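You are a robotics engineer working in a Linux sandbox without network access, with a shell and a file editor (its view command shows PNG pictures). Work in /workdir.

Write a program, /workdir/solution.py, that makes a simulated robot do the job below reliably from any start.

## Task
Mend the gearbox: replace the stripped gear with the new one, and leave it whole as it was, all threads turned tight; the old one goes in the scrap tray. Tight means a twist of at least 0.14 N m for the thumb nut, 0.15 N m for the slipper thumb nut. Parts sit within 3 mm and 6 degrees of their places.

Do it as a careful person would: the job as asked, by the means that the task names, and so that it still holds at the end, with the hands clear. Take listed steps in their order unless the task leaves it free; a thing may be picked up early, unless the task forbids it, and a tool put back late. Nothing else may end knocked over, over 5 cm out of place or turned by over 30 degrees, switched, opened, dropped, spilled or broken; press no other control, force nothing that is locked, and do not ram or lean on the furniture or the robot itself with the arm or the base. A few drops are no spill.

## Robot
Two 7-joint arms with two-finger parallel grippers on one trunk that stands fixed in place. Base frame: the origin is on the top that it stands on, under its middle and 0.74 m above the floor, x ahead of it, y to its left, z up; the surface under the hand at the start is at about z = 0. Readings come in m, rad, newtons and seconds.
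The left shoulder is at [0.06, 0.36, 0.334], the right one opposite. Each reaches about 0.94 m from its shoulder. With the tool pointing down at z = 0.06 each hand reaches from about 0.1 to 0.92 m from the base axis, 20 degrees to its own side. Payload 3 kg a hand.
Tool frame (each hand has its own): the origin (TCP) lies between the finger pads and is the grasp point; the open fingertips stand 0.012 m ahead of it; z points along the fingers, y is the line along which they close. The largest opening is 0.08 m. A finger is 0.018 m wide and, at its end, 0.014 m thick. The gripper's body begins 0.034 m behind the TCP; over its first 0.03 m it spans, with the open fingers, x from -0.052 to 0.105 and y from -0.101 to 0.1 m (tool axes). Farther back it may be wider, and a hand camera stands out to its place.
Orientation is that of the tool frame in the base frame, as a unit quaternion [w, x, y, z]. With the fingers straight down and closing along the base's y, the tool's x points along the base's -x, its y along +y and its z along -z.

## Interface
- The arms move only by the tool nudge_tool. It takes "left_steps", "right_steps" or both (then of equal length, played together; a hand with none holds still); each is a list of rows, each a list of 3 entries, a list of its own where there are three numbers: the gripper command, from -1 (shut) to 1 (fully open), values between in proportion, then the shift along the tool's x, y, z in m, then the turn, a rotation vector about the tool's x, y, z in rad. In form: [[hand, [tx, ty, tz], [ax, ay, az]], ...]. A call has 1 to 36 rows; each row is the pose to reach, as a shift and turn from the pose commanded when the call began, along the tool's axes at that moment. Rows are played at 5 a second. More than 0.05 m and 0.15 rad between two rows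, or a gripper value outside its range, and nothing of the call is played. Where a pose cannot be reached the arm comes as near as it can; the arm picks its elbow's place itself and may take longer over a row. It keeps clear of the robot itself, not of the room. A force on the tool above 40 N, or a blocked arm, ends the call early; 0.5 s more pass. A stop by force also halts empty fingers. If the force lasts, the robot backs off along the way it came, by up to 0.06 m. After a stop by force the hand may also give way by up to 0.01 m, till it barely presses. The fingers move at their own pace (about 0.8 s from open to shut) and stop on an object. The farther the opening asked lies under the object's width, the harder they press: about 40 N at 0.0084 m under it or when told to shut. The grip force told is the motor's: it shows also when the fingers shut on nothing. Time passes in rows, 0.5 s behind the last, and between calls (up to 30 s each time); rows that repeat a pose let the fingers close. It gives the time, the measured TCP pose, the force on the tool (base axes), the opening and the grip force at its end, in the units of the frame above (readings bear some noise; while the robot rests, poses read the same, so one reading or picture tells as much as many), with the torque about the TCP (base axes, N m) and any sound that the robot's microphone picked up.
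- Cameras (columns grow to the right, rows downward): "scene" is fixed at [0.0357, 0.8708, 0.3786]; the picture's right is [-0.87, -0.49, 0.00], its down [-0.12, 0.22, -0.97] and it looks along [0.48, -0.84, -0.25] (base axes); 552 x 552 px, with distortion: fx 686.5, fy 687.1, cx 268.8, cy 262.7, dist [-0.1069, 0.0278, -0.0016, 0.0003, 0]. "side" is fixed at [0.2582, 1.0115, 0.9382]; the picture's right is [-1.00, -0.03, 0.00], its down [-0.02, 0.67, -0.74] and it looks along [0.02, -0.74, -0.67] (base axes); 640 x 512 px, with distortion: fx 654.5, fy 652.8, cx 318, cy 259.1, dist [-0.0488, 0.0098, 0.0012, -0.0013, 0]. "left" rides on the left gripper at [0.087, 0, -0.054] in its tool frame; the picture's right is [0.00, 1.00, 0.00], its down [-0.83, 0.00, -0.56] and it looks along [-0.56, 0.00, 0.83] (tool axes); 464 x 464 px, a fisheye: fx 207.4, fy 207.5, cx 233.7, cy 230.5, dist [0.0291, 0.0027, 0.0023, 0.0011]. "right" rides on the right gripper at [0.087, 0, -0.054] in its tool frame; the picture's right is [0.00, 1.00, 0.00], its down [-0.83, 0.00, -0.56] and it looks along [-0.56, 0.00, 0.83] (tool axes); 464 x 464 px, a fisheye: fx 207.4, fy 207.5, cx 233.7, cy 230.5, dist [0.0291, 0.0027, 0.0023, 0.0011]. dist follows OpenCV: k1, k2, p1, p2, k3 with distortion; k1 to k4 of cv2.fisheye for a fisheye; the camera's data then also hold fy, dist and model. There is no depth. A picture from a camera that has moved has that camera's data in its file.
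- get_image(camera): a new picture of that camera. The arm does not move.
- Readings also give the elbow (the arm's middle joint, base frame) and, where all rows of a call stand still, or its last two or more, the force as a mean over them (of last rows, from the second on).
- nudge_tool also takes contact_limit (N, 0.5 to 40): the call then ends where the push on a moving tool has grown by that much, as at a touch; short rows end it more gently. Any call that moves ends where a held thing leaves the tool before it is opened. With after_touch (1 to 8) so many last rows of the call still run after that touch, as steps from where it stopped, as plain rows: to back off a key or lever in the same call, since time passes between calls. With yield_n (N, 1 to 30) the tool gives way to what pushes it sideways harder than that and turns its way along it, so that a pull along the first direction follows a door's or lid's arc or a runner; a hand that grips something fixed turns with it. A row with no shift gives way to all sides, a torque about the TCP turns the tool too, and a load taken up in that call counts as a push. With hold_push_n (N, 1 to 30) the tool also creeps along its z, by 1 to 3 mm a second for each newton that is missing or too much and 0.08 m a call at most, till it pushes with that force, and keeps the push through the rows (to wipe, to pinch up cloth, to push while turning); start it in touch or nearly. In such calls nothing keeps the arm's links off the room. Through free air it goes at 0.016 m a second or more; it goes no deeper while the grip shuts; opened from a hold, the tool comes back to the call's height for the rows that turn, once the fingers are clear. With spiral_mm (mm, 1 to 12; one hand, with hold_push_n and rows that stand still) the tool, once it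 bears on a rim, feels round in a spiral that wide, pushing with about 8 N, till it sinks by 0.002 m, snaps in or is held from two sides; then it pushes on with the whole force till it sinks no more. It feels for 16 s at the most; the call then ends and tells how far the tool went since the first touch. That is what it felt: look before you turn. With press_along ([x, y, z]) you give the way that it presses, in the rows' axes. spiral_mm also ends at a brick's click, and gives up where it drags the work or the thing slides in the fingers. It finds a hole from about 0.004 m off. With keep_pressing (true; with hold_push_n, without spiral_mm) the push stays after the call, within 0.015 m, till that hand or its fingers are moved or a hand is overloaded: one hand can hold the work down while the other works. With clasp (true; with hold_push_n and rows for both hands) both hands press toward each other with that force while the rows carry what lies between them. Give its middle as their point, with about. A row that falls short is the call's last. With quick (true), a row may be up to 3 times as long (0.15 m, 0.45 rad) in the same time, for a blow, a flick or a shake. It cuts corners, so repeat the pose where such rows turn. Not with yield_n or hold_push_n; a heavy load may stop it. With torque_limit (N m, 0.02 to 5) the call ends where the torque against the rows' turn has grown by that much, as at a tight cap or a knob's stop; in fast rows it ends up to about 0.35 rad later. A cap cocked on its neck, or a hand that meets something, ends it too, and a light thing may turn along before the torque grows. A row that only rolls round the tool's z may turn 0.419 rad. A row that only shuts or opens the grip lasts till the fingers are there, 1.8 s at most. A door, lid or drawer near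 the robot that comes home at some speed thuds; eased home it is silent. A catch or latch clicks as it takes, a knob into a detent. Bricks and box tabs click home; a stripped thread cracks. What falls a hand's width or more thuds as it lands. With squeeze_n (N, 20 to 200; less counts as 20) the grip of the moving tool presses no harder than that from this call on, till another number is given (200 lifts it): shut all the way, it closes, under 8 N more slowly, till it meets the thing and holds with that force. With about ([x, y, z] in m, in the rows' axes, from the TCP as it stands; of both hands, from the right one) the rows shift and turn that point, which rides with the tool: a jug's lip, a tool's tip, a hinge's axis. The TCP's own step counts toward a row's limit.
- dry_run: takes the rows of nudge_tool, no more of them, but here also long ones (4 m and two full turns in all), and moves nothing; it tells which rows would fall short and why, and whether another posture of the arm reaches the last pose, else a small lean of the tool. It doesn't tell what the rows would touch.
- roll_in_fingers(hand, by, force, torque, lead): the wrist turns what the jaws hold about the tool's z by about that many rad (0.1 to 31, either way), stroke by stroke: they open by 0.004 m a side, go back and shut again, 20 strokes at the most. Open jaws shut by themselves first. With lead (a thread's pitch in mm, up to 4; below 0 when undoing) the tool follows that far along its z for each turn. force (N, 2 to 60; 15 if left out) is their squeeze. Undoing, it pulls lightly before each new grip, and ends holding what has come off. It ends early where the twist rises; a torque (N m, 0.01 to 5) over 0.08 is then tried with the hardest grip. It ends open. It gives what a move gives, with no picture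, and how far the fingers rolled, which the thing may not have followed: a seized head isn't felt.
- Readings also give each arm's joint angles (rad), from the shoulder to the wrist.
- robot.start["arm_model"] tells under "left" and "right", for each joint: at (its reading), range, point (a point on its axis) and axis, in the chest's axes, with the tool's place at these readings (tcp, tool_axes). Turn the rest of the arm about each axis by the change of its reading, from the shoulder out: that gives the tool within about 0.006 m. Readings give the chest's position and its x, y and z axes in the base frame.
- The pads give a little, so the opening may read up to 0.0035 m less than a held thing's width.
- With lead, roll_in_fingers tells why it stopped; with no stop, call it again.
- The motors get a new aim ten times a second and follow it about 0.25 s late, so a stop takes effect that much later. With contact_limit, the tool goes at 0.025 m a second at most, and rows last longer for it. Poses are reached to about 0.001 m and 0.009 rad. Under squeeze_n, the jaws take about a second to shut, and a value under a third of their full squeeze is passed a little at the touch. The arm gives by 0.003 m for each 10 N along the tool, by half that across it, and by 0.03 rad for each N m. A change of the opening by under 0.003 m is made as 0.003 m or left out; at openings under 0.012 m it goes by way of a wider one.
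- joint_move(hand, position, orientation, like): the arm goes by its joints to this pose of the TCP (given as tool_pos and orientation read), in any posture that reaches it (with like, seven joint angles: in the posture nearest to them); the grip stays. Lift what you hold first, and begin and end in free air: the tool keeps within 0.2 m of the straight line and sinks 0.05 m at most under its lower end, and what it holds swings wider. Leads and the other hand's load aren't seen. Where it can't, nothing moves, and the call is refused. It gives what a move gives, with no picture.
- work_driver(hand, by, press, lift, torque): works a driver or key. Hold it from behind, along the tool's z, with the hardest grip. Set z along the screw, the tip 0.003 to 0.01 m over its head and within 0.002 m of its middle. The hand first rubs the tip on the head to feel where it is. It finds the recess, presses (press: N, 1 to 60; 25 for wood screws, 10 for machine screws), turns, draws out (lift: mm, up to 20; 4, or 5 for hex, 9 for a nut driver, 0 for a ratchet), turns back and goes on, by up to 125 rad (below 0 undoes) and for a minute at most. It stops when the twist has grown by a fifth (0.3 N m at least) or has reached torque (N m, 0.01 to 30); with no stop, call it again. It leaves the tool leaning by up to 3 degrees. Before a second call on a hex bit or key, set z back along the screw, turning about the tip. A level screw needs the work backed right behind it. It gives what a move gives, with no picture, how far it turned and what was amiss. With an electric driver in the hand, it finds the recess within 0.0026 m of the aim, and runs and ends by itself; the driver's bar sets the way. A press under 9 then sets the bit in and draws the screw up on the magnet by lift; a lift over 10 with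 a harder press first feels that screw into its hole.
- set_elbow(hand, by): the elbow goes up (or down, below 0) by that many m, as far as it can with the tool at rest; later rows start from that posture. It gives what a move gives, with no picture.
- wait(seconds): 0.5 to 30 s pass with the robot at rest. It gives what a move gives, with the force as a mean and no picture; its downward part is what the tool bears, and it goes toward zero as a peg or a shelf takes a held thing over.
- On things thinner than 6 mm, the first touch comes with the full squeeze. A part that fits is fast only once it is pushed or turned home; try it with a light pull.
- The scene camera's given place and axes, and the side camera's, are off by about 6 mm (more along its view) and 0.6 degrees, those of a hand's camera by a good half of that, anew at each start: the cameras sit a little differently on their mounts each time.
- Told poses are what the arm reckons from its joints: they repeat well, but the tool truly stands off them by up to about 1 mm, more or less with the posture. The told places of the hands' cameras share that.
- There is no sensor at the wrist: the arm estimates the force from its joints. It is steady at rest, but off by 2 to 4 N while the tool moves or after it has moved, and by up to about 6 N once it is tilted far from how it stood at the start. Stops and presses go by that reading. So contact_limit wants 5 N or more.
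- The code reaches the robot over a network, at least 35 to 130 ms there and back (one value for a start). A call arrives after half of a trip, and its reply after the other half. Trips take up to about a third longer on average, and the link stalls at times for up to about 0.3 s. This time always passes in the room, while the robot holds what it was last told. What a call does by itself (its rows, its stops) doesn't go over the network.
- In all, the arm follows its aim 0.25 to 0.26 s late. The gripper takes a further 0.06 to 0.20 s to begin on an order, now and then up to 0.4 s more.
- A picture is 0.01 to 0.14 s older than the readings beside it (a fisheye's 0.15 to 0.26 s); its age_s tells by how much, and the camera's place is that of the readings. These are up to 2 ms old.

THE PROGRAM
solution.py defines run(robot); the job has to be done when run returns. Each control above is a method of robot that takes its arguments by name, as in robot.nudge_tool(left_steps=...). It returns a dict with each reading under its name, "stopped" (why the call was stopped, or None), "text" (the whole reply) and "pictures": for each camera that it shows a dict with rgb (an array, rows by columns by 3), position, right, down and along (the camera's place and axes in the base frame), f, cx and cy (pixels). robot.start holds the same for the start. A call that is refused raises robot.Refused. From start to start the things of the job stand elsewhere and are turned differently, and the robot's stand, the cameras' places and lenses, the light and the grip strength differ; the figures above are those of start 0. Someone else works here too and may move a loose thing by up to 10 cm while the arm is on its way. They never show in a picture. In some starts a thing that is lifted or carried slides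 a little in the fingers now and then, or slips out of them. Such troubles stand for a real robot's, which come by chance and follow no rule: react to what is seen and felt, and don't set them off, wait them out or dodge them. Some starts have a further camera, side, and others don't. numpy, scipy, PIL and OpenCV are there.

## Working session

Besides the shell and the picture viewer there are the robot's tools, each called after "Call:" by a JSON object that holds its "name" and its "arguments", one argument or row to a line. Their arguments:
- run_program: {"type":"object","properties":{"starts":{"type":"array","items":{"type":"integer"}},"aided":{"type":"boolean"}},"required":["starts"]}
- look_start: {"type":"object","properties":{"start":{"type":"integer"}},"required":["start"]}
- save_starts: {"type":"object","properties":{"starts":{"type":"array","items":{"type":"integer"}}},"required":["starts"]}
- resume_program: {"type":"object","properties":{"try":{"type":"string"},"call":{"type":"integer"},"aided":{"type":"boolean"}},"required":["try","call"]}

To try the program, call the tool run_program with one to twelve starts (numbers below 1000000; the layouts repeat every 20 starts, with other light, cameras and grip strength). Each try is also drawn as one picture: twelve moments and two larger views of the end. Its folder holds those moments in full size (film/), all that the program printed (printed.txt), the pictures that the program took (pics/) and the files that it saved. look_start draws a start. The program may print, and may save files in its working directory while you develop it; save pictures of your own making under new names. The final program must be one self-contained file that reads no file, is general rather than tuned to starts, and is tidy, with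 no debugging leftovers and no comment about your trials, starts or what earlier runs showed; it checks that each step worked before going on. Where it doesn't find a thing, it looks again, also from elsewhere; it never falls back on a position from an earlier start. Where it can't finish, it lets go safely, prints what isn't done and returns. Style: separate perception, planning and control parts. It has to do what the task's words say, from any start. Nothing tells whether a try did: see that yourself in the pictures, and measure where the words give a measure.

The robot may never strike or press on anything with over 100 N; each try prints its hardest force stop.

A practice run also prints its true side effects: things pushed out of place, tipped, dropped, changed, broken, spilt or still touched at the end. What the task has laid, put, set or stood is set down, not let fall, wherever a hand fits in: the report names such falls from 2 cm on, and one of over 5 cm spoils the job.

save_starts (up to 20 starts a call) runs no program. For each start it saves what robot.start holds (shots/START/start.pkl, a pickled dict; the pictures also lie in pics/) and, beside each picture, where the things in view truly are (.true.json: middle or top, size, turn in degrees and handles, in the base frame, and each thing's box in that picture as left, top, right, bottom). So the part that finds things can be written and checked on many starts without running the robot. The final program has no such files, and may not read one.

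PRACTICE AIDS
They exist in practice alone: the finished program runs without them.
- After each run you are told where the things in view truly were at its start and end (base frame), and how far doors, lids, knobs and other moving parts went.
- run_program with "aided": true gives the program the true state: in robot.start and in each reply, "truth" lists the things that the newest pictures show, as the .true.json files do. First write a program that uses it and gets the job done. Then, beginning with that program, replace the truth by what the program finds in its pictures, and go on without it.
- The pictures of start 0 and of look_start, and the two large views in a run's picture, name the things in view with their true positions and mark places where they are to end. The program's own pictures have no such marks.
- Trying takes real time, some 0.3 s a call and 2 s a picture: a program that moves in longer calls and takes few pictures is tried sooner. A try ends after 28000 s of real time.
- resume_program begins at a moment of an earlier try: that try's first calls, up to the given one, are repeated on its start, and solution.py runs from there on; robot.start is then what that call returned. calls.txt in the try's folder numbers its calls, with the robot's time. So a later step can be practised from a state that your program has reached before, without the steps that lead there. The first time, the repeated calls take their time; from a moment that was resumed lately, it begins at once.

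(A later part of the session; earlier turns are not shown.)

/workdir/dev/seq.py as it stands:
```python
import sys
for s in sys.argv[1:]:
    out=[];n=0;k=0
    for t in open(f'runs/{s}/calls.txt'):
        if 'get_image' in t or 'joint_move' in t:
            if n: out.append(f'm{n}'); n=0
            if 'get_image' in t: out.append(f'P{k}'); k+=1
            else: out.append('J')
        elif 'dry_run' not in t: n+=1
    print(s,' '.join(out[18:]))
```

View /tmp/sheets/s.png

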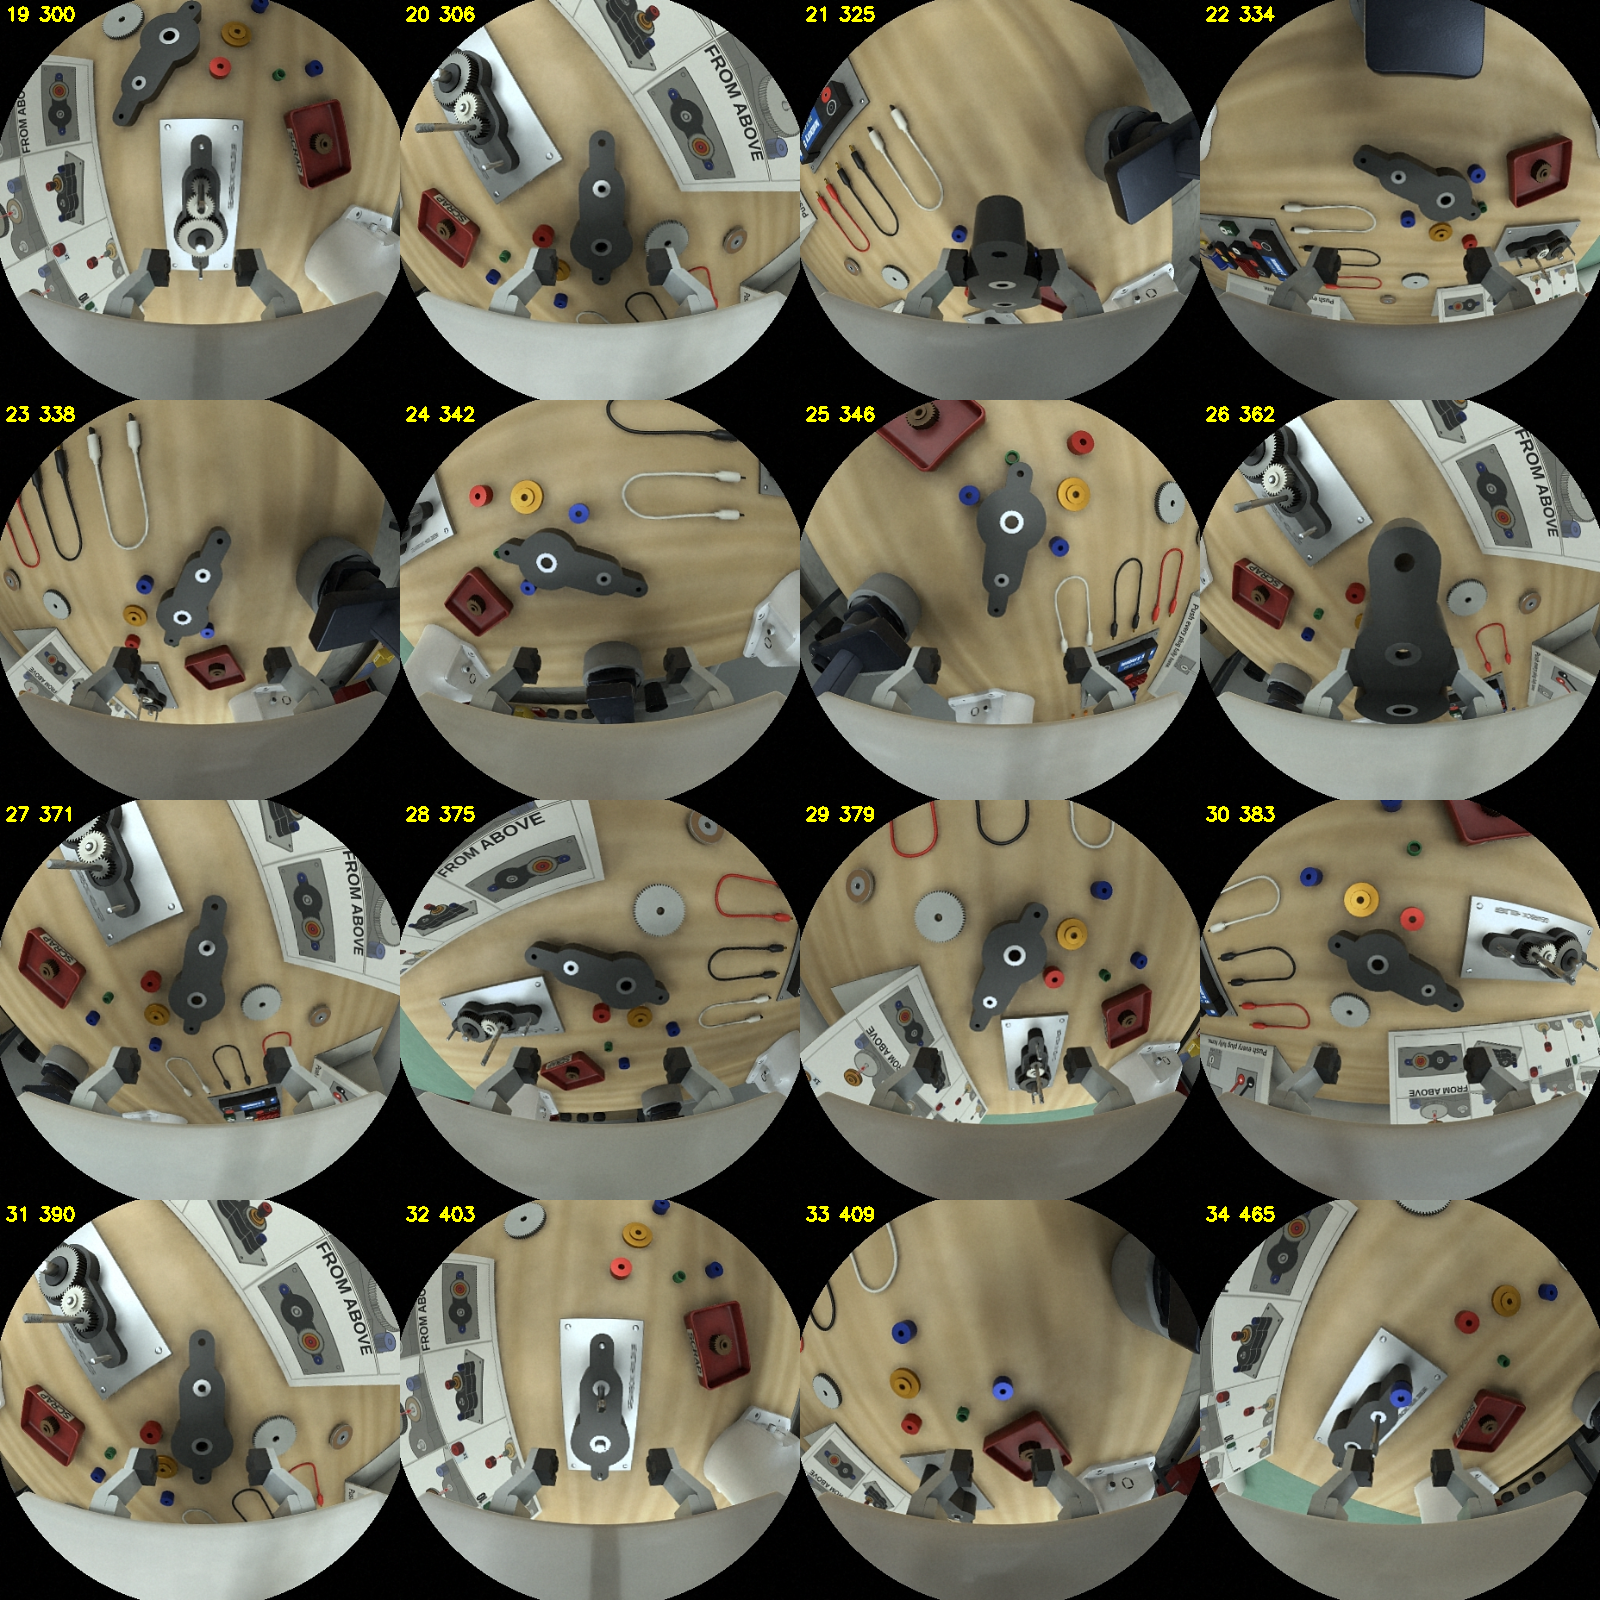

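Call:
{"name": "run_program", "arguments": {
  "starts": [284,285,286,287,288,289,290,291,300,301,314,320],
  "aided": false
}}

```text
start 284: the program ran to its end; ended at 994 s after 525 calls; force stops 0; side effects: none; picture: runs/042_start284/film.png
truly, at the start (base frame, m): differential gear middle [0.31, 0.194, 0.034], turned -90.0 degrees; new gear middle [0.334, -0.125, 0.009], turned -105.0 degrees; gear cover middle [0.31, 0.165, 0.037], turned -90.0 degrees; inner slipper plate middle [0.31, 0.131, 0.053], turned -90.0 degrees; slipper spur gear middle [0.31, 0.131, 0.062], turned -90.0 degrees; pressure plate middle [0.31, 0.131, 0.071], turned -90.0 degrees; slipper spring middle [0.31, 0.131, 0.083], turned -90.0 degrees; thumb nut middle [0.31, 0.24, 0.055], turned -90.0 degrees; thumb nut middle [0.31, 0.09, 0.055], turned -90.0 degrees; slipper thumb nut middle [0.31, 0.131, 0.097], turned -90.0 degrees; scrap tray top [0.156, 0.082, 0.004], turned -75.0 degrees; gearbox leaflet middle [0.494, 0.112, 0.133], turned -89.0 degrees; orange t-shirt middle [0.601, 0.59, 0.039], its own corners (two of the hem, then the upper outer ends) [[0.681, 0.586, 0.006], [0.606, 0.567, 0.005], [0.584, 0.689, 0.005], [0.662, 0.517, 0.007]], the middle of its top edge [0.511, 0.643, 0.005], 17% lying open; laundry tub middle [0.61, 0.6, 0.045], turned -90.0 degrees
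truly, at the end (base frame, m): differential gear middle [0.31, 0.194, 0.034], turned -90.0 degrees; new gear middle [0.31, 0.154, 0.031], turned -15.0 degrees; gear cover middle [0.31, 0.165, 0.037], turned -90.0 degrees; inner slipper plate middle [0.31, 0.131, 0.053], turned 120.0 degrees; slipper spur gear middle [0.31, 0.131, 0.062], turned -90.0 degrees; pressure plate middle [0.31, 0.131, 0.071], turned -76.0 degrees; slipper spring middle [0.31, 0.133, 0.083], turned -104.0 degrees; thumb nut middle [0.31, 0.24, 0.055], turned 121.0 degrees; thumb nut middle [0.31, 0.09, 0.055], turned 69.0 degrees; slipper thumb nut middle [0.31, 0.131, 0.097], turned 48.0 degrees; stripped gear middle [0.161, 0.083, 0.013], turned -166.0 degrees; scrap tray top [0.156, 0.082, 0.004], turned -75.0 degrees; scrap tray middle [0.156, 0.082, 0.011], turned -75.0 degrees; gearbox leaflet middle [0.494, 0.112, 0.133], turned -89.0 degrees; white lead middle [0.245, -0.194, 0.003]; black lead middle [0.335, -0.194, 0.003]
The gearbox is mended and the stripped gear is in the scrap tray.

start 285: the program ran to its end; ended at 935 s after 505 calls; force stops 0; side effects: none; picture: runs/042_start285/film.png
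truly, at the start (base frame, m): differential gear middle [0.31, 0.194, 0.034], turned -90.0 degrees; new gear middle [0.153, -0.083, 0.009], turned 113.0 degrees; gear cover middle [0.31, 0.165, 0.037], turned -90.0 degrees; inner slipper plate middle [0.31, 0.131, 0.053], turned -90.0 degrees; slipper spur gear middle [0.31, 0.131, 0.062], turned -90.0 degrees; pressure plate middle [0.31, 0.131, 0.071], turned -90.0 degrees; slipper spring middle [0.31, 0.131, 0.083], turned -90.0 degrees; thumb nut middle [0.31, 0.24, 0.055], turned -90.0 degrees; thumb nut middle [0.31, 0.09, 0.055], turned -90.0 degrees; slipper thumb nut middle [0.31, 0.131, 0.097], turned -90.0 degrees; scrap tray top [0.164, 0.103, 0.004], turned -21.0 degrees; gearbox leaflet middle [0.546, 0.109, 0.133], turned -90.0 degrees; orange t-shirt middle [0.601, 0.59, 0.039], its own corners (two of the hem, then the upper outer ends) [[0.682, 0.585, 0.006], [0.606, 0.567, 0.005], [0.585, 0.688, 0.005], [0.662, 0.517, 0.007]], the middle of its top edge [0.511, 0.643, 0.005], 17% lying open; laundry tub middle [0.61, 0.6, 0.045], turned -90.0 degrees
truly, at the end (base frame, m): differential gear middle [0.31, 0.194, 0.034], turned -90.0 degrees; new gear middle [0.31, 0.154, 0.031], turned 133.0 degrees; gear cover middle [0.31, 0.165, 0.037], turned -90.0 degrees; inner slipper plate middle [0.31, 0.131, 0.053], turned 136.0 degrees; slipper spur gear middle [0.31, 0.131, 0.062], turned -85.0 degrees; pressure plate middle [0.31, 0.131, 0.071], turned -105.0 degrees; slipper spring middle [0.31, 0.129, 0.083], turned -91.0 degrees; thumb nut middle [0.31, 0.24, 0.055], turned 131.0 degrees; thumb nut middle [0.31, 0.09, 0.055], turned -63.0 degrees; slipper thumb nut middle [0.31, 0.131,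 0.097], turned 97.0 degrees; stripped gear middle [0.164, 0.102, 0.013], turned -91.0 degrees; scrap tray top [0.164, 0.103, 0.004], turned -21.0 degrees; scrap tray middle [0.164, 0.103, 0.011], turned -21.0 degrees; white lead middle [0.245, -0.194, 0.003]; gearbox leaflet middle [0.546, 0.109, 0.133], turned -90.0 degrees; black lead middle [0.335, -0.194, 0.003]
The gearbox is mended and the stripped gear is in the scrap tray.

start 286: the program ran to its end; ended at 1018 s after 562 calls; force stops 0; side effects: none; picture: runs/042_start286/film.png
truly, at the start (base frame, m): differential gear middle [0.31, 0.194, 0.034], turned -90.0 degrees; new gear middle [0.193, -0.02, 0.009], turned 63.0 degrees; gear cover middle [0.31, 0.165, 0.037], turned -90.0 degrees; slipper spur gear middle [0.31, 0.131, 0.062], turned -90.0 degrees; pressure plate middle [0.31, 0.131, 0.071], turned -90.0 degrees; slipper spring middle [0.31, 0.131, 0.083], turned -90.0 degrees; thumb nut middle [0.31, 0.24, 0.055], turned -90.0 degrees; thumb nut middle [0.31, 0.09, 0.055], turned -90.0 degrees; slipper thumb nut middle [0.31, 0.131, 0.097], turned -90.0 degrees; scrap tray top [0.313, -0.042, 0.004], turned 115.0 degrees; gearbox leaflet middle [0.581, 0.099, 0.133], turned -94.0 degrees; scrap tray middle [0.313, -0.042, 0.011], turned 115.0 degrees; red lead middle [0.425, -0.194, 0.003]; orange t-shirt middle [0.601, 0.59, 0.039], its own corners (two of the hem, then the upper outer ends) [[0.681, 0.586, 0.006], [0.606, 0.567, 0.005], [0.584, 0.689, 0.005], [0.662, 0.517, 0.007]], the middle of its top edge [0.511, 0.643, 0.005], 17% lying open; laundry tub middle [0.61, 0.6, 0.045], turned -90.0 degrees; black lead middle [0.335, -0.194, 0.003]
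truly, at the end (base frame, m): differential gear middle [0.31, 0.194, 0.034], turned -90.0 degrees; new gear middle [0.31, 0.154, 0.031], turned 106.0 degrees; gear cover middle [0.31, 0.165, 0.037], turned -90.0 degrees; slipper spur gear middle [0.31, 0.131, 0.062], turned -70.0 degrees; pressure plate middle [0.31, 0.131, 0.071], turned -103.0 degrees; slipper spring middle [0.31, 0.13, 0.083], turned -106.0 degrees; thumb nut middle [0.31, 0.24, 0.055], turned -37.0 degrees; thumb nut middle [0.31, 0.09, 0.055], turned -65.0 degrees; slipper thumb nut middle [0.31, 0.131, 0.097], turned 108.0 degrees; stripped gear middle [0.313, -0.042, 0.013], turned -134.0 degrees; scrap tray top [0.313, -0.042, 0.004], turned 115.0 degrees; scrap tray middle [0.313, -0.042, 0.011], turned 115.0 degrees; black lead middle [0.335, -0.194, 0.003]; white lead middle [0.245, -0.194, 0.003]; red lead middle [0.425, -0.194, 0.003]; black plug middle [0.313, -0.27, 0.006], turned -179.0 degrees
Starting over with the thumb nut by the slipper: the fingers are empty.
The gearbox is mended and the stripped gear is in the scrap tray.

start 287: the program ran to its end; ended at 923 s after 524 calls; force stops 0; side effects: none; picture: runs/042_start287/film.png
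truly, at the start (base frame, m): differential gear middle [0.31, 0.244, 0.034], turned -90.0 degrees; new gear middle [0.291, -0.125, 0.009], turned -76.0 degrees; gear cover middle [0.31, 0.215, 0.037], turned -90.0 degrees; inner slipper plate middle [0.31, 0.181, 0.053], turned -90.0 degrees; slipper spur gear middle [0.31, 0.181, 0.062], turned -90.0 degrees; pressure plate middle [0.31, 0.181, 0.071], turned -90.0 degrees; slipper spring middle [0.31, 0.181, 0.083], turned -90.0 degrees; thumb nut middle [0.31, 0.29, 0.055], turned -90.0 degrees; thumb nut middle [0.31, 0.14, 0.055], turned -90.0 degrees; slipper thumb nut middle [0.31, 0.181, 0.097], turned -90.0 degrees; scrap tray top [0.301, 0.0, 0.004], turned -25.0 degrees; red lead middle [0.425, -0.144, 0.003]; scrap tray middle [0.301, 0.0, 0.011], turned -25.0 degrees; gearbox leaflet middle [0.609, 0.267, 0.133], turned -91.0 degrees; black lead middle [0.335, -0.144, 0.003]; red plug middle [0.447, -0.22, 0.006], turned -179.0 degrees
truly, at the end (base frame, m): differential gear middle [0.31, 0.244, 0.034], turned -90.0 degrees; new gear middle [0.31, 0.204, 0.031], turned 14.0 degrees; gear cover middle [0.31, 0.215, 0.037], turned -90.0 degrees; inner slipper plate middle [0.31, 0.181, 0.053], turned 119.0 degrees; slipper spur gear middle [0.31, 0.181, 0.062], turned -90.0 degrees; pressure plate middle [0.31, 0.181, 0.071], turned -91.0 degrees; slipper spring middle [0.31, 0.179, 0.083], turned -90.0 degrees; thumb nut middle [0.31, 0.29, 0.055], turned -15.0 degrees; thumb nut middle [0.31, 0.14, 0.055], turned -72.0 degrees; slipper thumb nut middle [0.31, 0.181, 0.097], turned 134.0 degrees; stripped gear middle [0.302, 0.001, 0.013], turned -95.0 degrees; scrap tray top [0.301, 0.0,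 0.004], turned -25.0 degrees; scrap tray middle [0.301, 0.0, 0.011], turned -25.0 degrees; black lead middle [0.335, -0.144, 0.003]; white lead middle [0.245, -0.144, 0.003]; red lead middle [0.425, -0.144, 0.003]
The gearbox is mended and the stripped gear is in the scrap tray.

start 288: the program ran to its end; ended at 998 s after 550 calls; force stops 0; side effects: none; picture: runs/042_start288/film.png
truly, at the start (base frame, m): differential gear middle [0.26, 0.244, 0.034], turned -90.0 degrees; new gear middle [0.089, 0.166, 0.009], turned -137.0 degrees; gear cover middle [0.26, 0.215, 0.037], turned -90.0 degrees; slipper spur gear middle [0.26, 0.181, 0.062], turned -90.0 degrees; pressure plate middle [0.26, 0.181, 0.071], turned -90.0 degrees; slipper spring middle [0.26, 0.181, 0.083], turned -90.0 degrees; thumb nut middle [0.26, 0.29, 0.055], turned -90.0 degrees; thumb nut middle [0.26, 0.14, 0.055], turned -90.0 degrees; slipper thumb nut middle [0.26, 0.181, 0.097], turned -90.0 degrees; scrap tray top [0.239, -0.023, 0.004], turned 41.0 degrees; gearbox leaflet middle [0.502, 0.164, 0.133], turned -75.0 degrees; red lead middle [0.375, -0.144, 0.003]; orange t-shirt middle [0.551, 0.64, 0.039], its own corners (two of the hem, then the upper outer ends) [[0.632, 0.635, 0.006], [0.556, 0.617, 0.005], [0.535, 0.738, 0.005], [0.612, 0.567, 0.007]], the middle of its top edge [0.461, 0.693, 0.005], 17% lying open; red plug middle [0.397, -0.22, 0.006], turned -179.0 degrees; scrap tray middle [0.239, -0.023, 0.011], turned 41.0 degrees; black lead middle [0.285, -0.144, 0.003]
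truly, at the end (base frame, m): differential gear middle [0.26, 0.244, 0.034], turned -90.0 degrees; new gear middle [0.26, 0.204, 0.031], turned -106.0 degrees; gear cover middle [0.26, 0.215, 0.037], turned -90.0 degrees; slipper spur gear middle [0.26, 0.181, 0.062], turned -89.0 degrees; pressure plate middle [0.26, 0.181, 0.071], turned -104.0 degrees; slipper spring middle [0.261, 0.18, 0.083], turned -94.0 degrees; thumb nut middle [0.26, 0.29, 0.055], turned -47.0 degrees; thumb nut middle [0.26, 0.14, 0.055], turned -32.0 degrees; slipper thumb nut middle [0.26, 0.181, 0.097], turned 126.0 degrees; stripped gear middle [0.24, -0.024, 0.013], turned -69.0 degrees; scrap tray top [0.239, -0.023, 0.004], turned 41.0 degrees; scrap tray middle [0.239, -0.023, 0.011], turned 41.0 degrees; white lead middle [0.195, -0.144, 0.003]; black lead middle [0.285, -0.144, 0.003]; red lead middle [0.375, -0.144, 0.003]; white plug middle [0.217, -0.218, 0.006], turned -148.0 degrees
The gearbox is mended and the stripped gear is in the scrap tray.

start 289: the program ran to its end; ended at 931 s after 503 calls; force stops 0; side effects: none; picture: runs/042_start289/film.png
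truly, at the start (base frame, m): differential gear middle [0.26, 0.194, 0.034], turned -90.0 degrees; new gear middle [0.204, 0.003, 0.009], turned 83.0 degrees; gear cover middle [0.26, 0.165, 0.037], turned -90.0 degrees; slipper spur gear middle [0.26, 0.131, 0.062], turned -90.0 degrees; pressure plate middle [0.26, 0.131, 0.071], turned -90.0 degrees; slipper spring middle [0.26, 0.131, 0.083], turned -90.0 degrees; thumb nut middle [0.26, 0.24, 0.055], turned -90.0 degrees; thumb nut middle [0.26, 0.09, 0.055], turned -90.0 degrees; slipper thumb nut middle [0.26, 0.131, 0.097], turned -90.0 degrees; scrap tray top [0.096, 0.164, 0.004], turned 64.0 degrees; gearbox leaflet middle [0.516, 0.19, 0.133], turned -86.0 degrees; orange t-shirt middle [0.551, 0.59, 0.039], its own corners (two of the hem, then the upper outer ends) [[0.631, 0.586, 0.006], [0.556, 0.567, 0.005], [0.534, 0.689, 0.005], [0.612, 0.517, 0.007]], the middle of its top edge [0.461, 0.643, 0.005], 17% lying open; laundry tub middle [0.56, 0.6, 0.045], turned -90.0 degrees; red lead middle [0.375, -0.194, 0.003]
truly, at the end (base frame, m): differential gear middle [0.26, 0.194, 0.034], turned -90.0 degrees; new gear middle [0.26, 0.154, 0.031], turned -7.0 degrees; gear cover middle [0.26, 0.165, 0.037], turned -90.0 degrees; slipper spur gear middle [0.26, 0.131, 0.062], turned -90.0 degrees; pressure plate middle [0.26, 0.131, 0.071], turned 180.0 degrees; slipper spring middle [0.261, 0.13, 0.083], turned -120.0 degrees; thumb nut middle [0.26, 0.24, 0.055], turned 111.0 degrees; thumb nut middle [0.26, 0.09, 0.055], turned -105.0 degrees; slipper thumb nut middle [0.26, 0.131, 0.097], turned 107.0 degrees; stripped gear middle [0.094, 0.163, 0.013], turned -46.0 degrees; scrap tray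 top [0.096, 0.164, 0.004], turned 64.0 degrees; scrap tray middle [0.096, 0.164, 0.011], turned 64.0 degrees; white lead middle [0.195, -0.194, 0.003]; gearbox leaflet middle [0.516, 0.19, 0.133], turned -86.0 degrees
The gearbox is mended and the stripped gear is in the scrap tray.

start 290: the program ran to its end; ended at 1088 s after 707 calls; force stops 0; side effects: none; picture: runs/042_start290/film.png
truly, at the start (base frame, m): differential gear middle [0.31, 0.244, 0.034], turned -90.0 degrees; new gear middle [0.199, 0.076, 0.009], turned -8.0 degrees; gear cover middle [0.31, 0.215, 0.037], turned -90.0 degrees; slipper spur gear middle [0.31, 0.181, 0.062], turned -90.0 degrees; pressure plate middle [0.31, 0.181, 0.071], turned -90.0 degrees; slipper spring middle [0.31, 0.181, 0.083], turned -90.0 degrees; thumb nut middle [0.31, 0.29, 0.055], turned -90.0 degrees; thumb nut middle [0.31, 0.14, 0.055], turned -90.0 degrees; slipper thumb nut middle [0.31, 0.181, 0.097], turned -90.0 degrees; scrap tray top [0.369, -0.019, 0.004], turned 96.0 degrees; gearbox leaflet middle [0.609, 0.206, 0.133], turned -91.0 degrees; scrap tray middle [0.369, -0.019, 0.011], turned 96.0 degrees; red lead middle [0.425, -0.144, 0.003]; orange t-shirt middle [0.601, 0.64, 0.039], its own corners (two of the hem, then the upper outer ends) [[0.681, 0.636, 0.006], [0.606, 0.617, 0.005], [0.584, 0.739, 0.005], [0.662, 0.567, 0.007]], the middle of its top edge [0.511, 0.693, 0.005], 17% lying open
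truly, at the end (base frame, m): differential gear middle [0.31, 0.244, 0.034], turned -90.0 degrees; new gear middle [0.31, 0.204, 0.031], turned 77.0 degrees; gear cover middle [0.31, 0.215, 0.037], turned -90.0 degrees; slipper spur gear middle [0.31, 0.181, 0.062], turned -92.0 degrees; pressure plate middle [0.31, 0.181, 0.071], turned -62.0 degrees; slipper spring middle [0.311, 0.18, 0.083], turned -74.0 degrees; thumb nut middle [0.31, 0.29, 0.055], turned 144.0 degrees; thumb nut middle [0.31, 0.14, 0.055], turned 76.0 degrees; slipper thumb nut middle [0.31, 0.181, 0.097], turned 127.0 degrees; stripped gear middle [0.369, -0.019, 0.013], turned -163.0 degrees; scrap tray top [0.369, -0.019, 0.004], turned 96.0 degrees; scrap tray middle [0.369, -0.019, 0.011], turned 96.0 degrees; black lead middle [0.335, -0.144, 0.003]; red lead middle [0.425, -0.144, 0.003]; white lead middle [0.245, -0.144, 0.003]; black plug middle [0.357, -0.22, 0.006], turned -179.0 degrees
Starting over with the inner slipper plate: the fingers are empty.
Starting over with the thumb nut by the differential: the fingers are empty.
The gearbox is mended and the stripped gear is in the scrap tray.

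start 291: the program ran to its end; ended at 919 s after 505 calls; force stops 0; side effects: none; picture: runs/042_start291/film.png
truly, at the start (base frame, m): differential gear middle [0.31, 0.194, 0.034], turned -90.0 degrees; new gear middle [0.424, 0.21, 0.009], turned 83.0 degrees; gear cover middle [0.31, 0.165, 0.037], turned -90.0 degrees; slipper spur gear middle [0.31, 0.131, 0.062], turned -90.0 degrees; pressure plate middle [0.31, 0.131, 0.071], turned -90.0 degrees; slipper spring middle [0.31, 0.131, 0.083], turned -90.0 degrees; thumb nut middle [0.31, 0.24, 0.055], turned -90.0 degrees; thumb nut middle [0.31, 0.09, 0.055], turned -90.0 degrees; slipper thumb nut middle [0.31, 0.131, 0.097], turned -90.0 degrees; scrap tray top [0.403, -0.061, 0.004], turned 172.0 degrees; gearbox leaflet middle [0.595, 0.131, 0.133], turned -93.0 degrees; orange t-shirt middle [0.601, 0.59, 0.039], its own corners (two of the hem, then the upper outer ends) [[0.682, 0.585, 0.006], [0.606, 0.567, 0.005], [0.585, 0.688, 0.005], [0.662, 0.517, 0.007]], the middle of its top edge [0.511, 0.643, 0.005], 17% lying open; scrap tray middle [0.403, -0.061, 0.011], turned 172.0 degrees; laundry tub middle [0.61, 0.6, 0.045], turned -90.0 degrees; red lead middle [0.425, -0.194, 0.003]; black lead middle [0.335, -0.194, 0.003]
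truly, at the end (base frame, m): differential gear middle [0.31, 0.194, 0.034], turned -90.0 degrees; new gear middle [0.31, 0.154, 0.031], turned 39.0 degrees; gear cover middle [0.31, 0.165, 0.037], turned -90.0 degrees; slipper spur gear middle [0.31, 0.131, 0.062], turned -90.0 degrees; pressure plate middle [0.31, 0.131, 0.071], turned -75.0 degrees; slipper spring middle [0.31, 0.129, 0.083], turned -89.0 degrees; thumb nut middle [0.31, 0.24, 0.055], turned 158.0 degrees; thumb nut middle [0.31, 0.09, 0.055], turned -65.0 degrees; slipper thumb nut middle [0.31, 0.131, 0.097], turned 113.0 degrees; stripped gear middle [0.404, -0.058, 0.013], turned -118.0 degrees; scrap tray top [0.403, -0.061, 0.004], turned 172.0 degrees; scrap tray middle [0.403, -0.061, 0.011], turned 172.0 degrees; red lead middle [0.425, -0.194, 0.003]; black lead middle [0.335, -0.194, 0.003]; red plug middle [0.403, -0.27, 0.006], turned -179.0 degrees; white lead middle [0.245, -0.194, 0.003]
The gearbox is mended and the stripped gear is in the scrap tray.

start 300: the program ran to its end; ended at 1039 s after 589 calls; force stops 0; side effects: none; picture: runs/042_start300/film.png
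truly, at the start (base frame, m): differential gear middle [0.31, 0.194, 0.034], turned -90.0 degrees; new gear middle [0.335, 0.323, 0.009], turned 172.0 degrees; gear cover middle [0.31, 0.165, 0.037], turned -90.0 degrees; inner slipper plate middle [0.31, 0.131, 0.053], turned -90.0 degrees; slipper spur gear middle [0.31, 0.131, 0.062], turned -90.0 degrees; pressure plate middle [0.31, 0.131, 0.071], turned -90.0 degrees; slipper spring middle [0.31, 0.131, 0.083], turned -90.0 degrees; thumb nut middle [0.31, 0.24, 0.055], turned -90.0 degrees; thumb nut middle [0.31, 0.09, 0.055], turned -90.0 degrees; slipper thumb nut middle [0.31, 0.131, 0.097], turned -90.0 degrees; scrap tray top [0.359, -0.05, 0.004], turned 129.0 degrees; gearbox leaflet middle [0.594, 0.204, 0.133], turned -85.0 degrees; orange t-shirt middle [0.601, 0.59, 0.039], its own corners (two of the hem, then the upper outer ends) [[0.682, 0.585, 0.006], [0.606, 0.567, 0.005], [0.585, 0.688, 0.005], [0.662, 0.517, 0.007]], the middle of its top edge [0.511, 0.643, 0.005], 17% lying open; laundry tub middle [0.61, 0.6, 0.045], turned -90.0 degrees
truly, at the end (base frame, m): differential gear middle [0.31, 0.194, 0.034], turned -90.0 degrees; new gear middle [0.31, 0.154, 0.031], turned -138.0 degrees; gear cover middle [0.31, 0.165, 0.037], turned -90.0 degrees; inner slipper plate middle [0.31, 0.131, 0.053], turned 133.0 degrees; slipper spur gear middle [0.31, 0.131, 0.062], turned -76.0 degrees; pressure plate middle [0.31, 0.131, 0.071], turned -90.0 degrees; slipper spring middle [0.311, 0.129, 0.083], turned -90.0 degrees; thumb nut middle [0.31, 0.24, 0.055], turned -10.0 degrees; thumb nut middle [0.31, 0.09, 0.055], turned -85.0 degrees; slipper thumb nut middle [0.31, 0.131,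 0.097], turned 68.0 degrees; stripped gear middle [0.359, -0.05, 0.013], turned -121.0 degrees; scrap tray top [0.359, -0.05, 0.004], turned 129.0 degrees; scrap tray middle [0.359, -0.05, 0.011], turned 129.0 degrees; black lead middle [0.335, -0.194, 0.003]; red lead middle [0.425, -0.194, 0.003]; white lead middle [0.245, -0.194, 0.003]
The gearbox is mended and the stripped gear is in the scrap tray.

start 301: the program ran to its end; ended at 977 s after 529 calls; force stops 0; side effects: none; picture: runs/042_start301/film.png
truly, at the start (base frame, m): differential gear middle [0.31, 0.294, 0.034], turned -90.0 degrees; new gear middle [0.17, 0.014, 0.009], turned -155.0 degrees; gear cover middle [0.31, 0.265, 0.037], turned -90.0 degrees; slipper spur gear middle [0.31, 0.231, 0.062], turned -90.0 degrees; pressure plate middle [0.31, 0.231, 0.071], turned -90.0 degrees; slipper spring middle [0.31, 0.231, 0.083], turned -90.0 degrees; thumb nut middle [0.31, 0.34, 0.055], turned -90.0 degrees; thumb nut middle [0.31, 0.19, 0.055], turned -90.0 degrees; slipper thumb nut middle [0.31, 0.231, 0.097], turned -90.0 degrees; scrap tray top [0.159, 0.178, 0.004], turned 112.0 degrees; gearbox leaflet middle [0.53, 0.287, 0.133], turned -86.0 degrees; red lead middle [0.425, -0.094, 0.003]
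truly, at the end (base frame, m): differential gear middle [0.31, 0.294, 0.034], turned -90.0 degrees; new gear middle [0.31, 0.254, 0.031], turned -65.0 degrees; gear cover middle [0.31, 0.265, 0.037], turned -90.0 degrees; slipper spur gear middle [0.31, 0.231, 0.062], turned -90.0 degrees; pressure plate middle [0.31, 0.231, 0.071], turned -90.0 degrees; slipper spring middle [0.309, 0.23, 0.083], turned -45.0 degrees; thumb nut middle [0.31, 0.34, 0.055], turned 119.0 degrees; thumb nut middle [0.31, 0.19, 0.055], turned -69.0 degrees; slipper thumb nut middle [0.31, 0.231, 0.097], turned 81.0 degrees; stripped gear middle [0.157, 0.178, 0.013], turned -178.0 degrees; scrap tray top [0.159, 0.178, 0.004], turned 112.0 degrees; scrap tray middle [0.159, 0.178, 0.011], turned 112.0 degrees; white lead middle [0.245, -0.094, 0.003]; black lead middle [0.335, -0.094, 0.003]; gearbox leaflet middle [0.53, 0.287, 0.133], turned -86.0 degrees; white plug middle [0.223, -0.168, 0.006], turned -137.0 degrees
The gearbox is mended and the stripped gear is in the scrap tray.

start 314: the program ran to its end; ended at 933 s after 498 calls; force stops 0; side effects: none; picture: runs/042_start314/film.png
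truly, at the start (base frame, m): differential gear middle [0.31, 0.194, 0.034], turned -90.0 degrees; new gear middle [0.192, -0.068, 0.009], turned -123.0 degrees; gear cover middle [0.31, 0.165, 0.037], turned -90.0 degrees; slipper spur gear middle [0.31, 0.131, 0.062], turned -90.0 degrees; pressure plate middle [0.31, 0.131, 0.071], turned -90.0 degrees; slipper spring middle [0.31, 0.131, 0.083], turned -90.0 degrees; thumb nut middle [0.31, 0.24, 0.055], turned -90.0 degrees; thumb nut middle [0.31, 0.09, 0.055], turned -90.0 degrees; slipper thumb nut middle [0.31, 0.131, 0.097], turned -90.0 degrees; scrap tray top [0.417, -0.06, 0.004], turned -51.0 degrees; gearbox leaflet middle [0.601, 0.106, 0.133], turned -90.0 degrees; scrap tray middle [0.417, -0.06, 0.011], turned -51.0 degrees; red lead middle [0.425, -0.194, 0.003]; orange t-shirt middle [0.601, 0.59, 0.039], its own corners (two of the hem, then the upper outer ends) [[0.681, 0.586, 0.006], [0.606, 0.567, 0.005], [0.584, 0.689, 0.005], [0.662, 0.517, 0.007]], the middle of its top edge [0.511, 0.643, 0.005], 17% lying open; laundry tub middle [0.61, 0.6, 0.045], turned -90.0 degrees; black lead middle [0.335, -0.194, 0.003]
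truly, at the end (base frame, m): differential gear middle [0.31, 0.194, 0.034], turned -90.0 degrees; new gear middle [0.31, 0.154, 0.031], turned -63.0 degrees; gear cover middle [0.31, 0.165, 0.037], turned -90.0 degrees; slipper spur gear middle [0.31, 0.131, 0.062], turned -90.0 degrees; pressure plate middle [0.31, 0.131, 0.071], turned -75.0 degrees; slipper spring middle [0.311, 0.13, 0.083], turned -90.0 degrees; thumb nut middle [0.31, 0.24, 0.055], turned 54.0 degrees; thumb nut middle [0.31, 0.09, 0.055], turned -125.0 degrees; slipper thumb nut middle [0.31, 0.131, 0.097], turned 93.0 degrees; stripped gear middle [0.42, -0.059, 0.013], turned -162.0 degrees; scrap tray top [0.417, -0.06, 0.004], turned -51.0 degrees; scrap tray middle [0.417, -0.06, 0.011], turned -51.0 degrees; red lead middle [0.425, -0.194, 0.003]; black lead middle [0.335, -0.194, 0.003]; gearbox leaflet middle [0.601, 0.106, 0.133], turned -90.0 degrees; red plug middle [0.403, -0.27, 0.006], turned -179.0 degrees
The gearbox is mended and the stripped gear is in the scrap tray.

start 320: the program ran to its end; ended at 970 s after 528 calls; force stops 0; side effects: none; picture: runs/042_start320/film.png
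truly, at the start (base frame, m): differential gear middle [0.31, 0.194, 0.034], turned -90.0 degrees; new gear middle [0.335, 0.323, 0.009], turned 172.0 degrees; gear cover middle [0.31, 0.165, 0.037], turned -90.0 degrees; slipper spur gear middle [0.31, 0.131, 0.062], turned -90.0 degrees; pressure plate middle [0.31, 0.131, 0.071], turned -90.0 degrees; slipper spring middle [0.31, 0.131, 0.083], turned -90.0 degrees; thumb nut middle [0.31, 0.24, 0.055], turned -90.0 degrees; thumb nut middle [0.31, 0.09, 0.055], turned -90.0 degrees; slipper thumb nut middle [0.31, 0.131, 0.097], turned -90.0 degrees; scrap tray top [0.359, -0.05, 0.004], turned 129.0 degrees; gearbox leaflet middle [0.594, 0.205, 0.133], turned -85.0 degrees; orange t-shirt middle [0.601, 0.59, 0.039], its own corners (two of the hem, then the upper outer ends) [[0.681, 0.586, 0.006], [0.606, 0.567, 0.005], [0.584, 0.689, 0.005], [0.662, 0.517, 0.007]], the middle of its top edge [0.511, 0.643, 0.005], 17% lying open; laundry tub middle [0.61, 0.6, 0.045], turned -90.0 degrees; scrap tray middle [0.359, -0.05, 0.011], turned 129.0 degrees; red lead middle [0.425, -0.194, 0.003]; red plug middle [0.447, -0.27, 0.006], turned -179.0 degrees
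truly, at the end (base frame, m): differential gear middle [0.31, 0.194, 0.034], turned -90.0 degrees; new gear middle [0.31, 0.154, 0.031], turned -143.0 degrees; gear cover middle [0.31, 0.165, 0.037], turned -90.0 degrees; slipper spur gear middle [0.31, 0.131, 0.062], turned -90.0 degrees; pressure plate middle [0.31, 0.131, 0.071], turned -90.0 degrees; slipper spring middle [0.31, 0.13, 0.083], turned -89.0 degrees; thumb nut middle [0.31, 0.24, 0.055], turned -38.0 degrees; thumb nut middle [0.31, 0.09, 0.055], turned -126.0 degrees; slipper thumb nut middle [0.31, 0.131, 0.097], turned 107.0 degrees; stripped gear middle [0.359, -0.049, 0.013], turned -122.0 degrees; scrap tray top [0.359, -0.05, 0.004], turned 129.0 degrees; scrap tray middle [0.359, -0.05, 0.011], turned 129.0 degrees; black lead middle [0.335, -0.194, 0.003]; red lead middle [0.425, -0.194, 0.003]; white lead middle [0.245, -0.194, 0.003]; black plug middle [0.357, -0.27, 0.006], turned -179.0 degrees
The gearbox is mended and the stripped gear is in the scrap tray.
```

```bash
cd /workdir; python3 dev/seq.py 042_start286 042_start290 042_start300 042_start320; for s in 286 290 300 320; do awk '{print $4}' runs/042_start$s/calls.txt | sort | uniq -c | tr '\n' ' '; echo; done
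```

```text
042_start286 m20 P8 m11 P9 m11 P10 m11 P11 m11 P12 m25 P13 m38 P14 m6 P15 m1 P16 m1 P17 m1 P18 m2 P19 m5 P20 m11 P21 m11 P22 m4 P23 m2 P24 m10 P25 m2 P26 m11 P27 m2 P28 m51 P29 m2 P30 m40 P31 m2 P32 m10 P33 m2 P34 m10 P35 m2 P36 m10 P37 m2 P38 m10 P39 m2 P40 m36 P41 m1 P42 m1 P43 m1 P44
042_start290 m20 P8 m11 P9 m11 P10 m11 P11 m11 P12 m5 P13 m1 P14 m1 P15 m1 P16 m4 P17 m5 P18 m24 P19 m38 P20 m11 P21 m11 P22 m4 P23 m2 P24 m10 P25 m2 P26 m10 P27 m2 P28 m47 P29 m2 P30 m7 P31 m1 P32 m1 P33 m1 P34 m1 P35 m1 P36 m1 P37 m1 P38 m4 P39 m52 P40 m2 P41 m10 P42 m2 P43 m10 P44 m2 P45 m10 P46 m2 P47 m10 P48 m2 P49 m36 P50 m1 P51 m1 P52 m1 P53
042_start300 m20 P8 m11 P9 m11 P10 m11 P11 m11 P12 m25 P13 m38 P14 m11 P15 m11 P16 m4 P17 m2 P18 m10 P19 m2 P20 m10 P21 m2 P22 m87 P23 m2 P24 m52 P25 m2 P26 m10 P27 m2 P28 m10 P29 m2 P30 m10 P31 m2 P32 m10 P33 m2 P34 m43 P35 m1 P36 m1 P37 m1 P38
042_start320 m20 P8 m11 P9 m11 P10 m11 P11 m11 P12 m25 P13 m38 P14 m6 J m7 P15 m11 P16 m4 P17 m2 P18 m10 P19 m2 P20 m11 P21 m2 P22 m51 P23 m2 P24 m40 P25 m2 P26 m10 P27 m2 P28 m10 P29 m2 P30 m10 P31 m2 P32 m10 P33 m2 P34 m36 P35 m1 P36 m1 P37 m1 P38
    126 dry_run      45 get_image       1 joint_move     390 nudge_tool 
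    237 dry_run      54 get_image       1 joint_move     415 nudge_tool 
    122 dry_run      39 get_image       1 joint_move     427 nudge_tool 
    110 dry_run      39 get_image       2 joint_move     377 nudge_tool 
```

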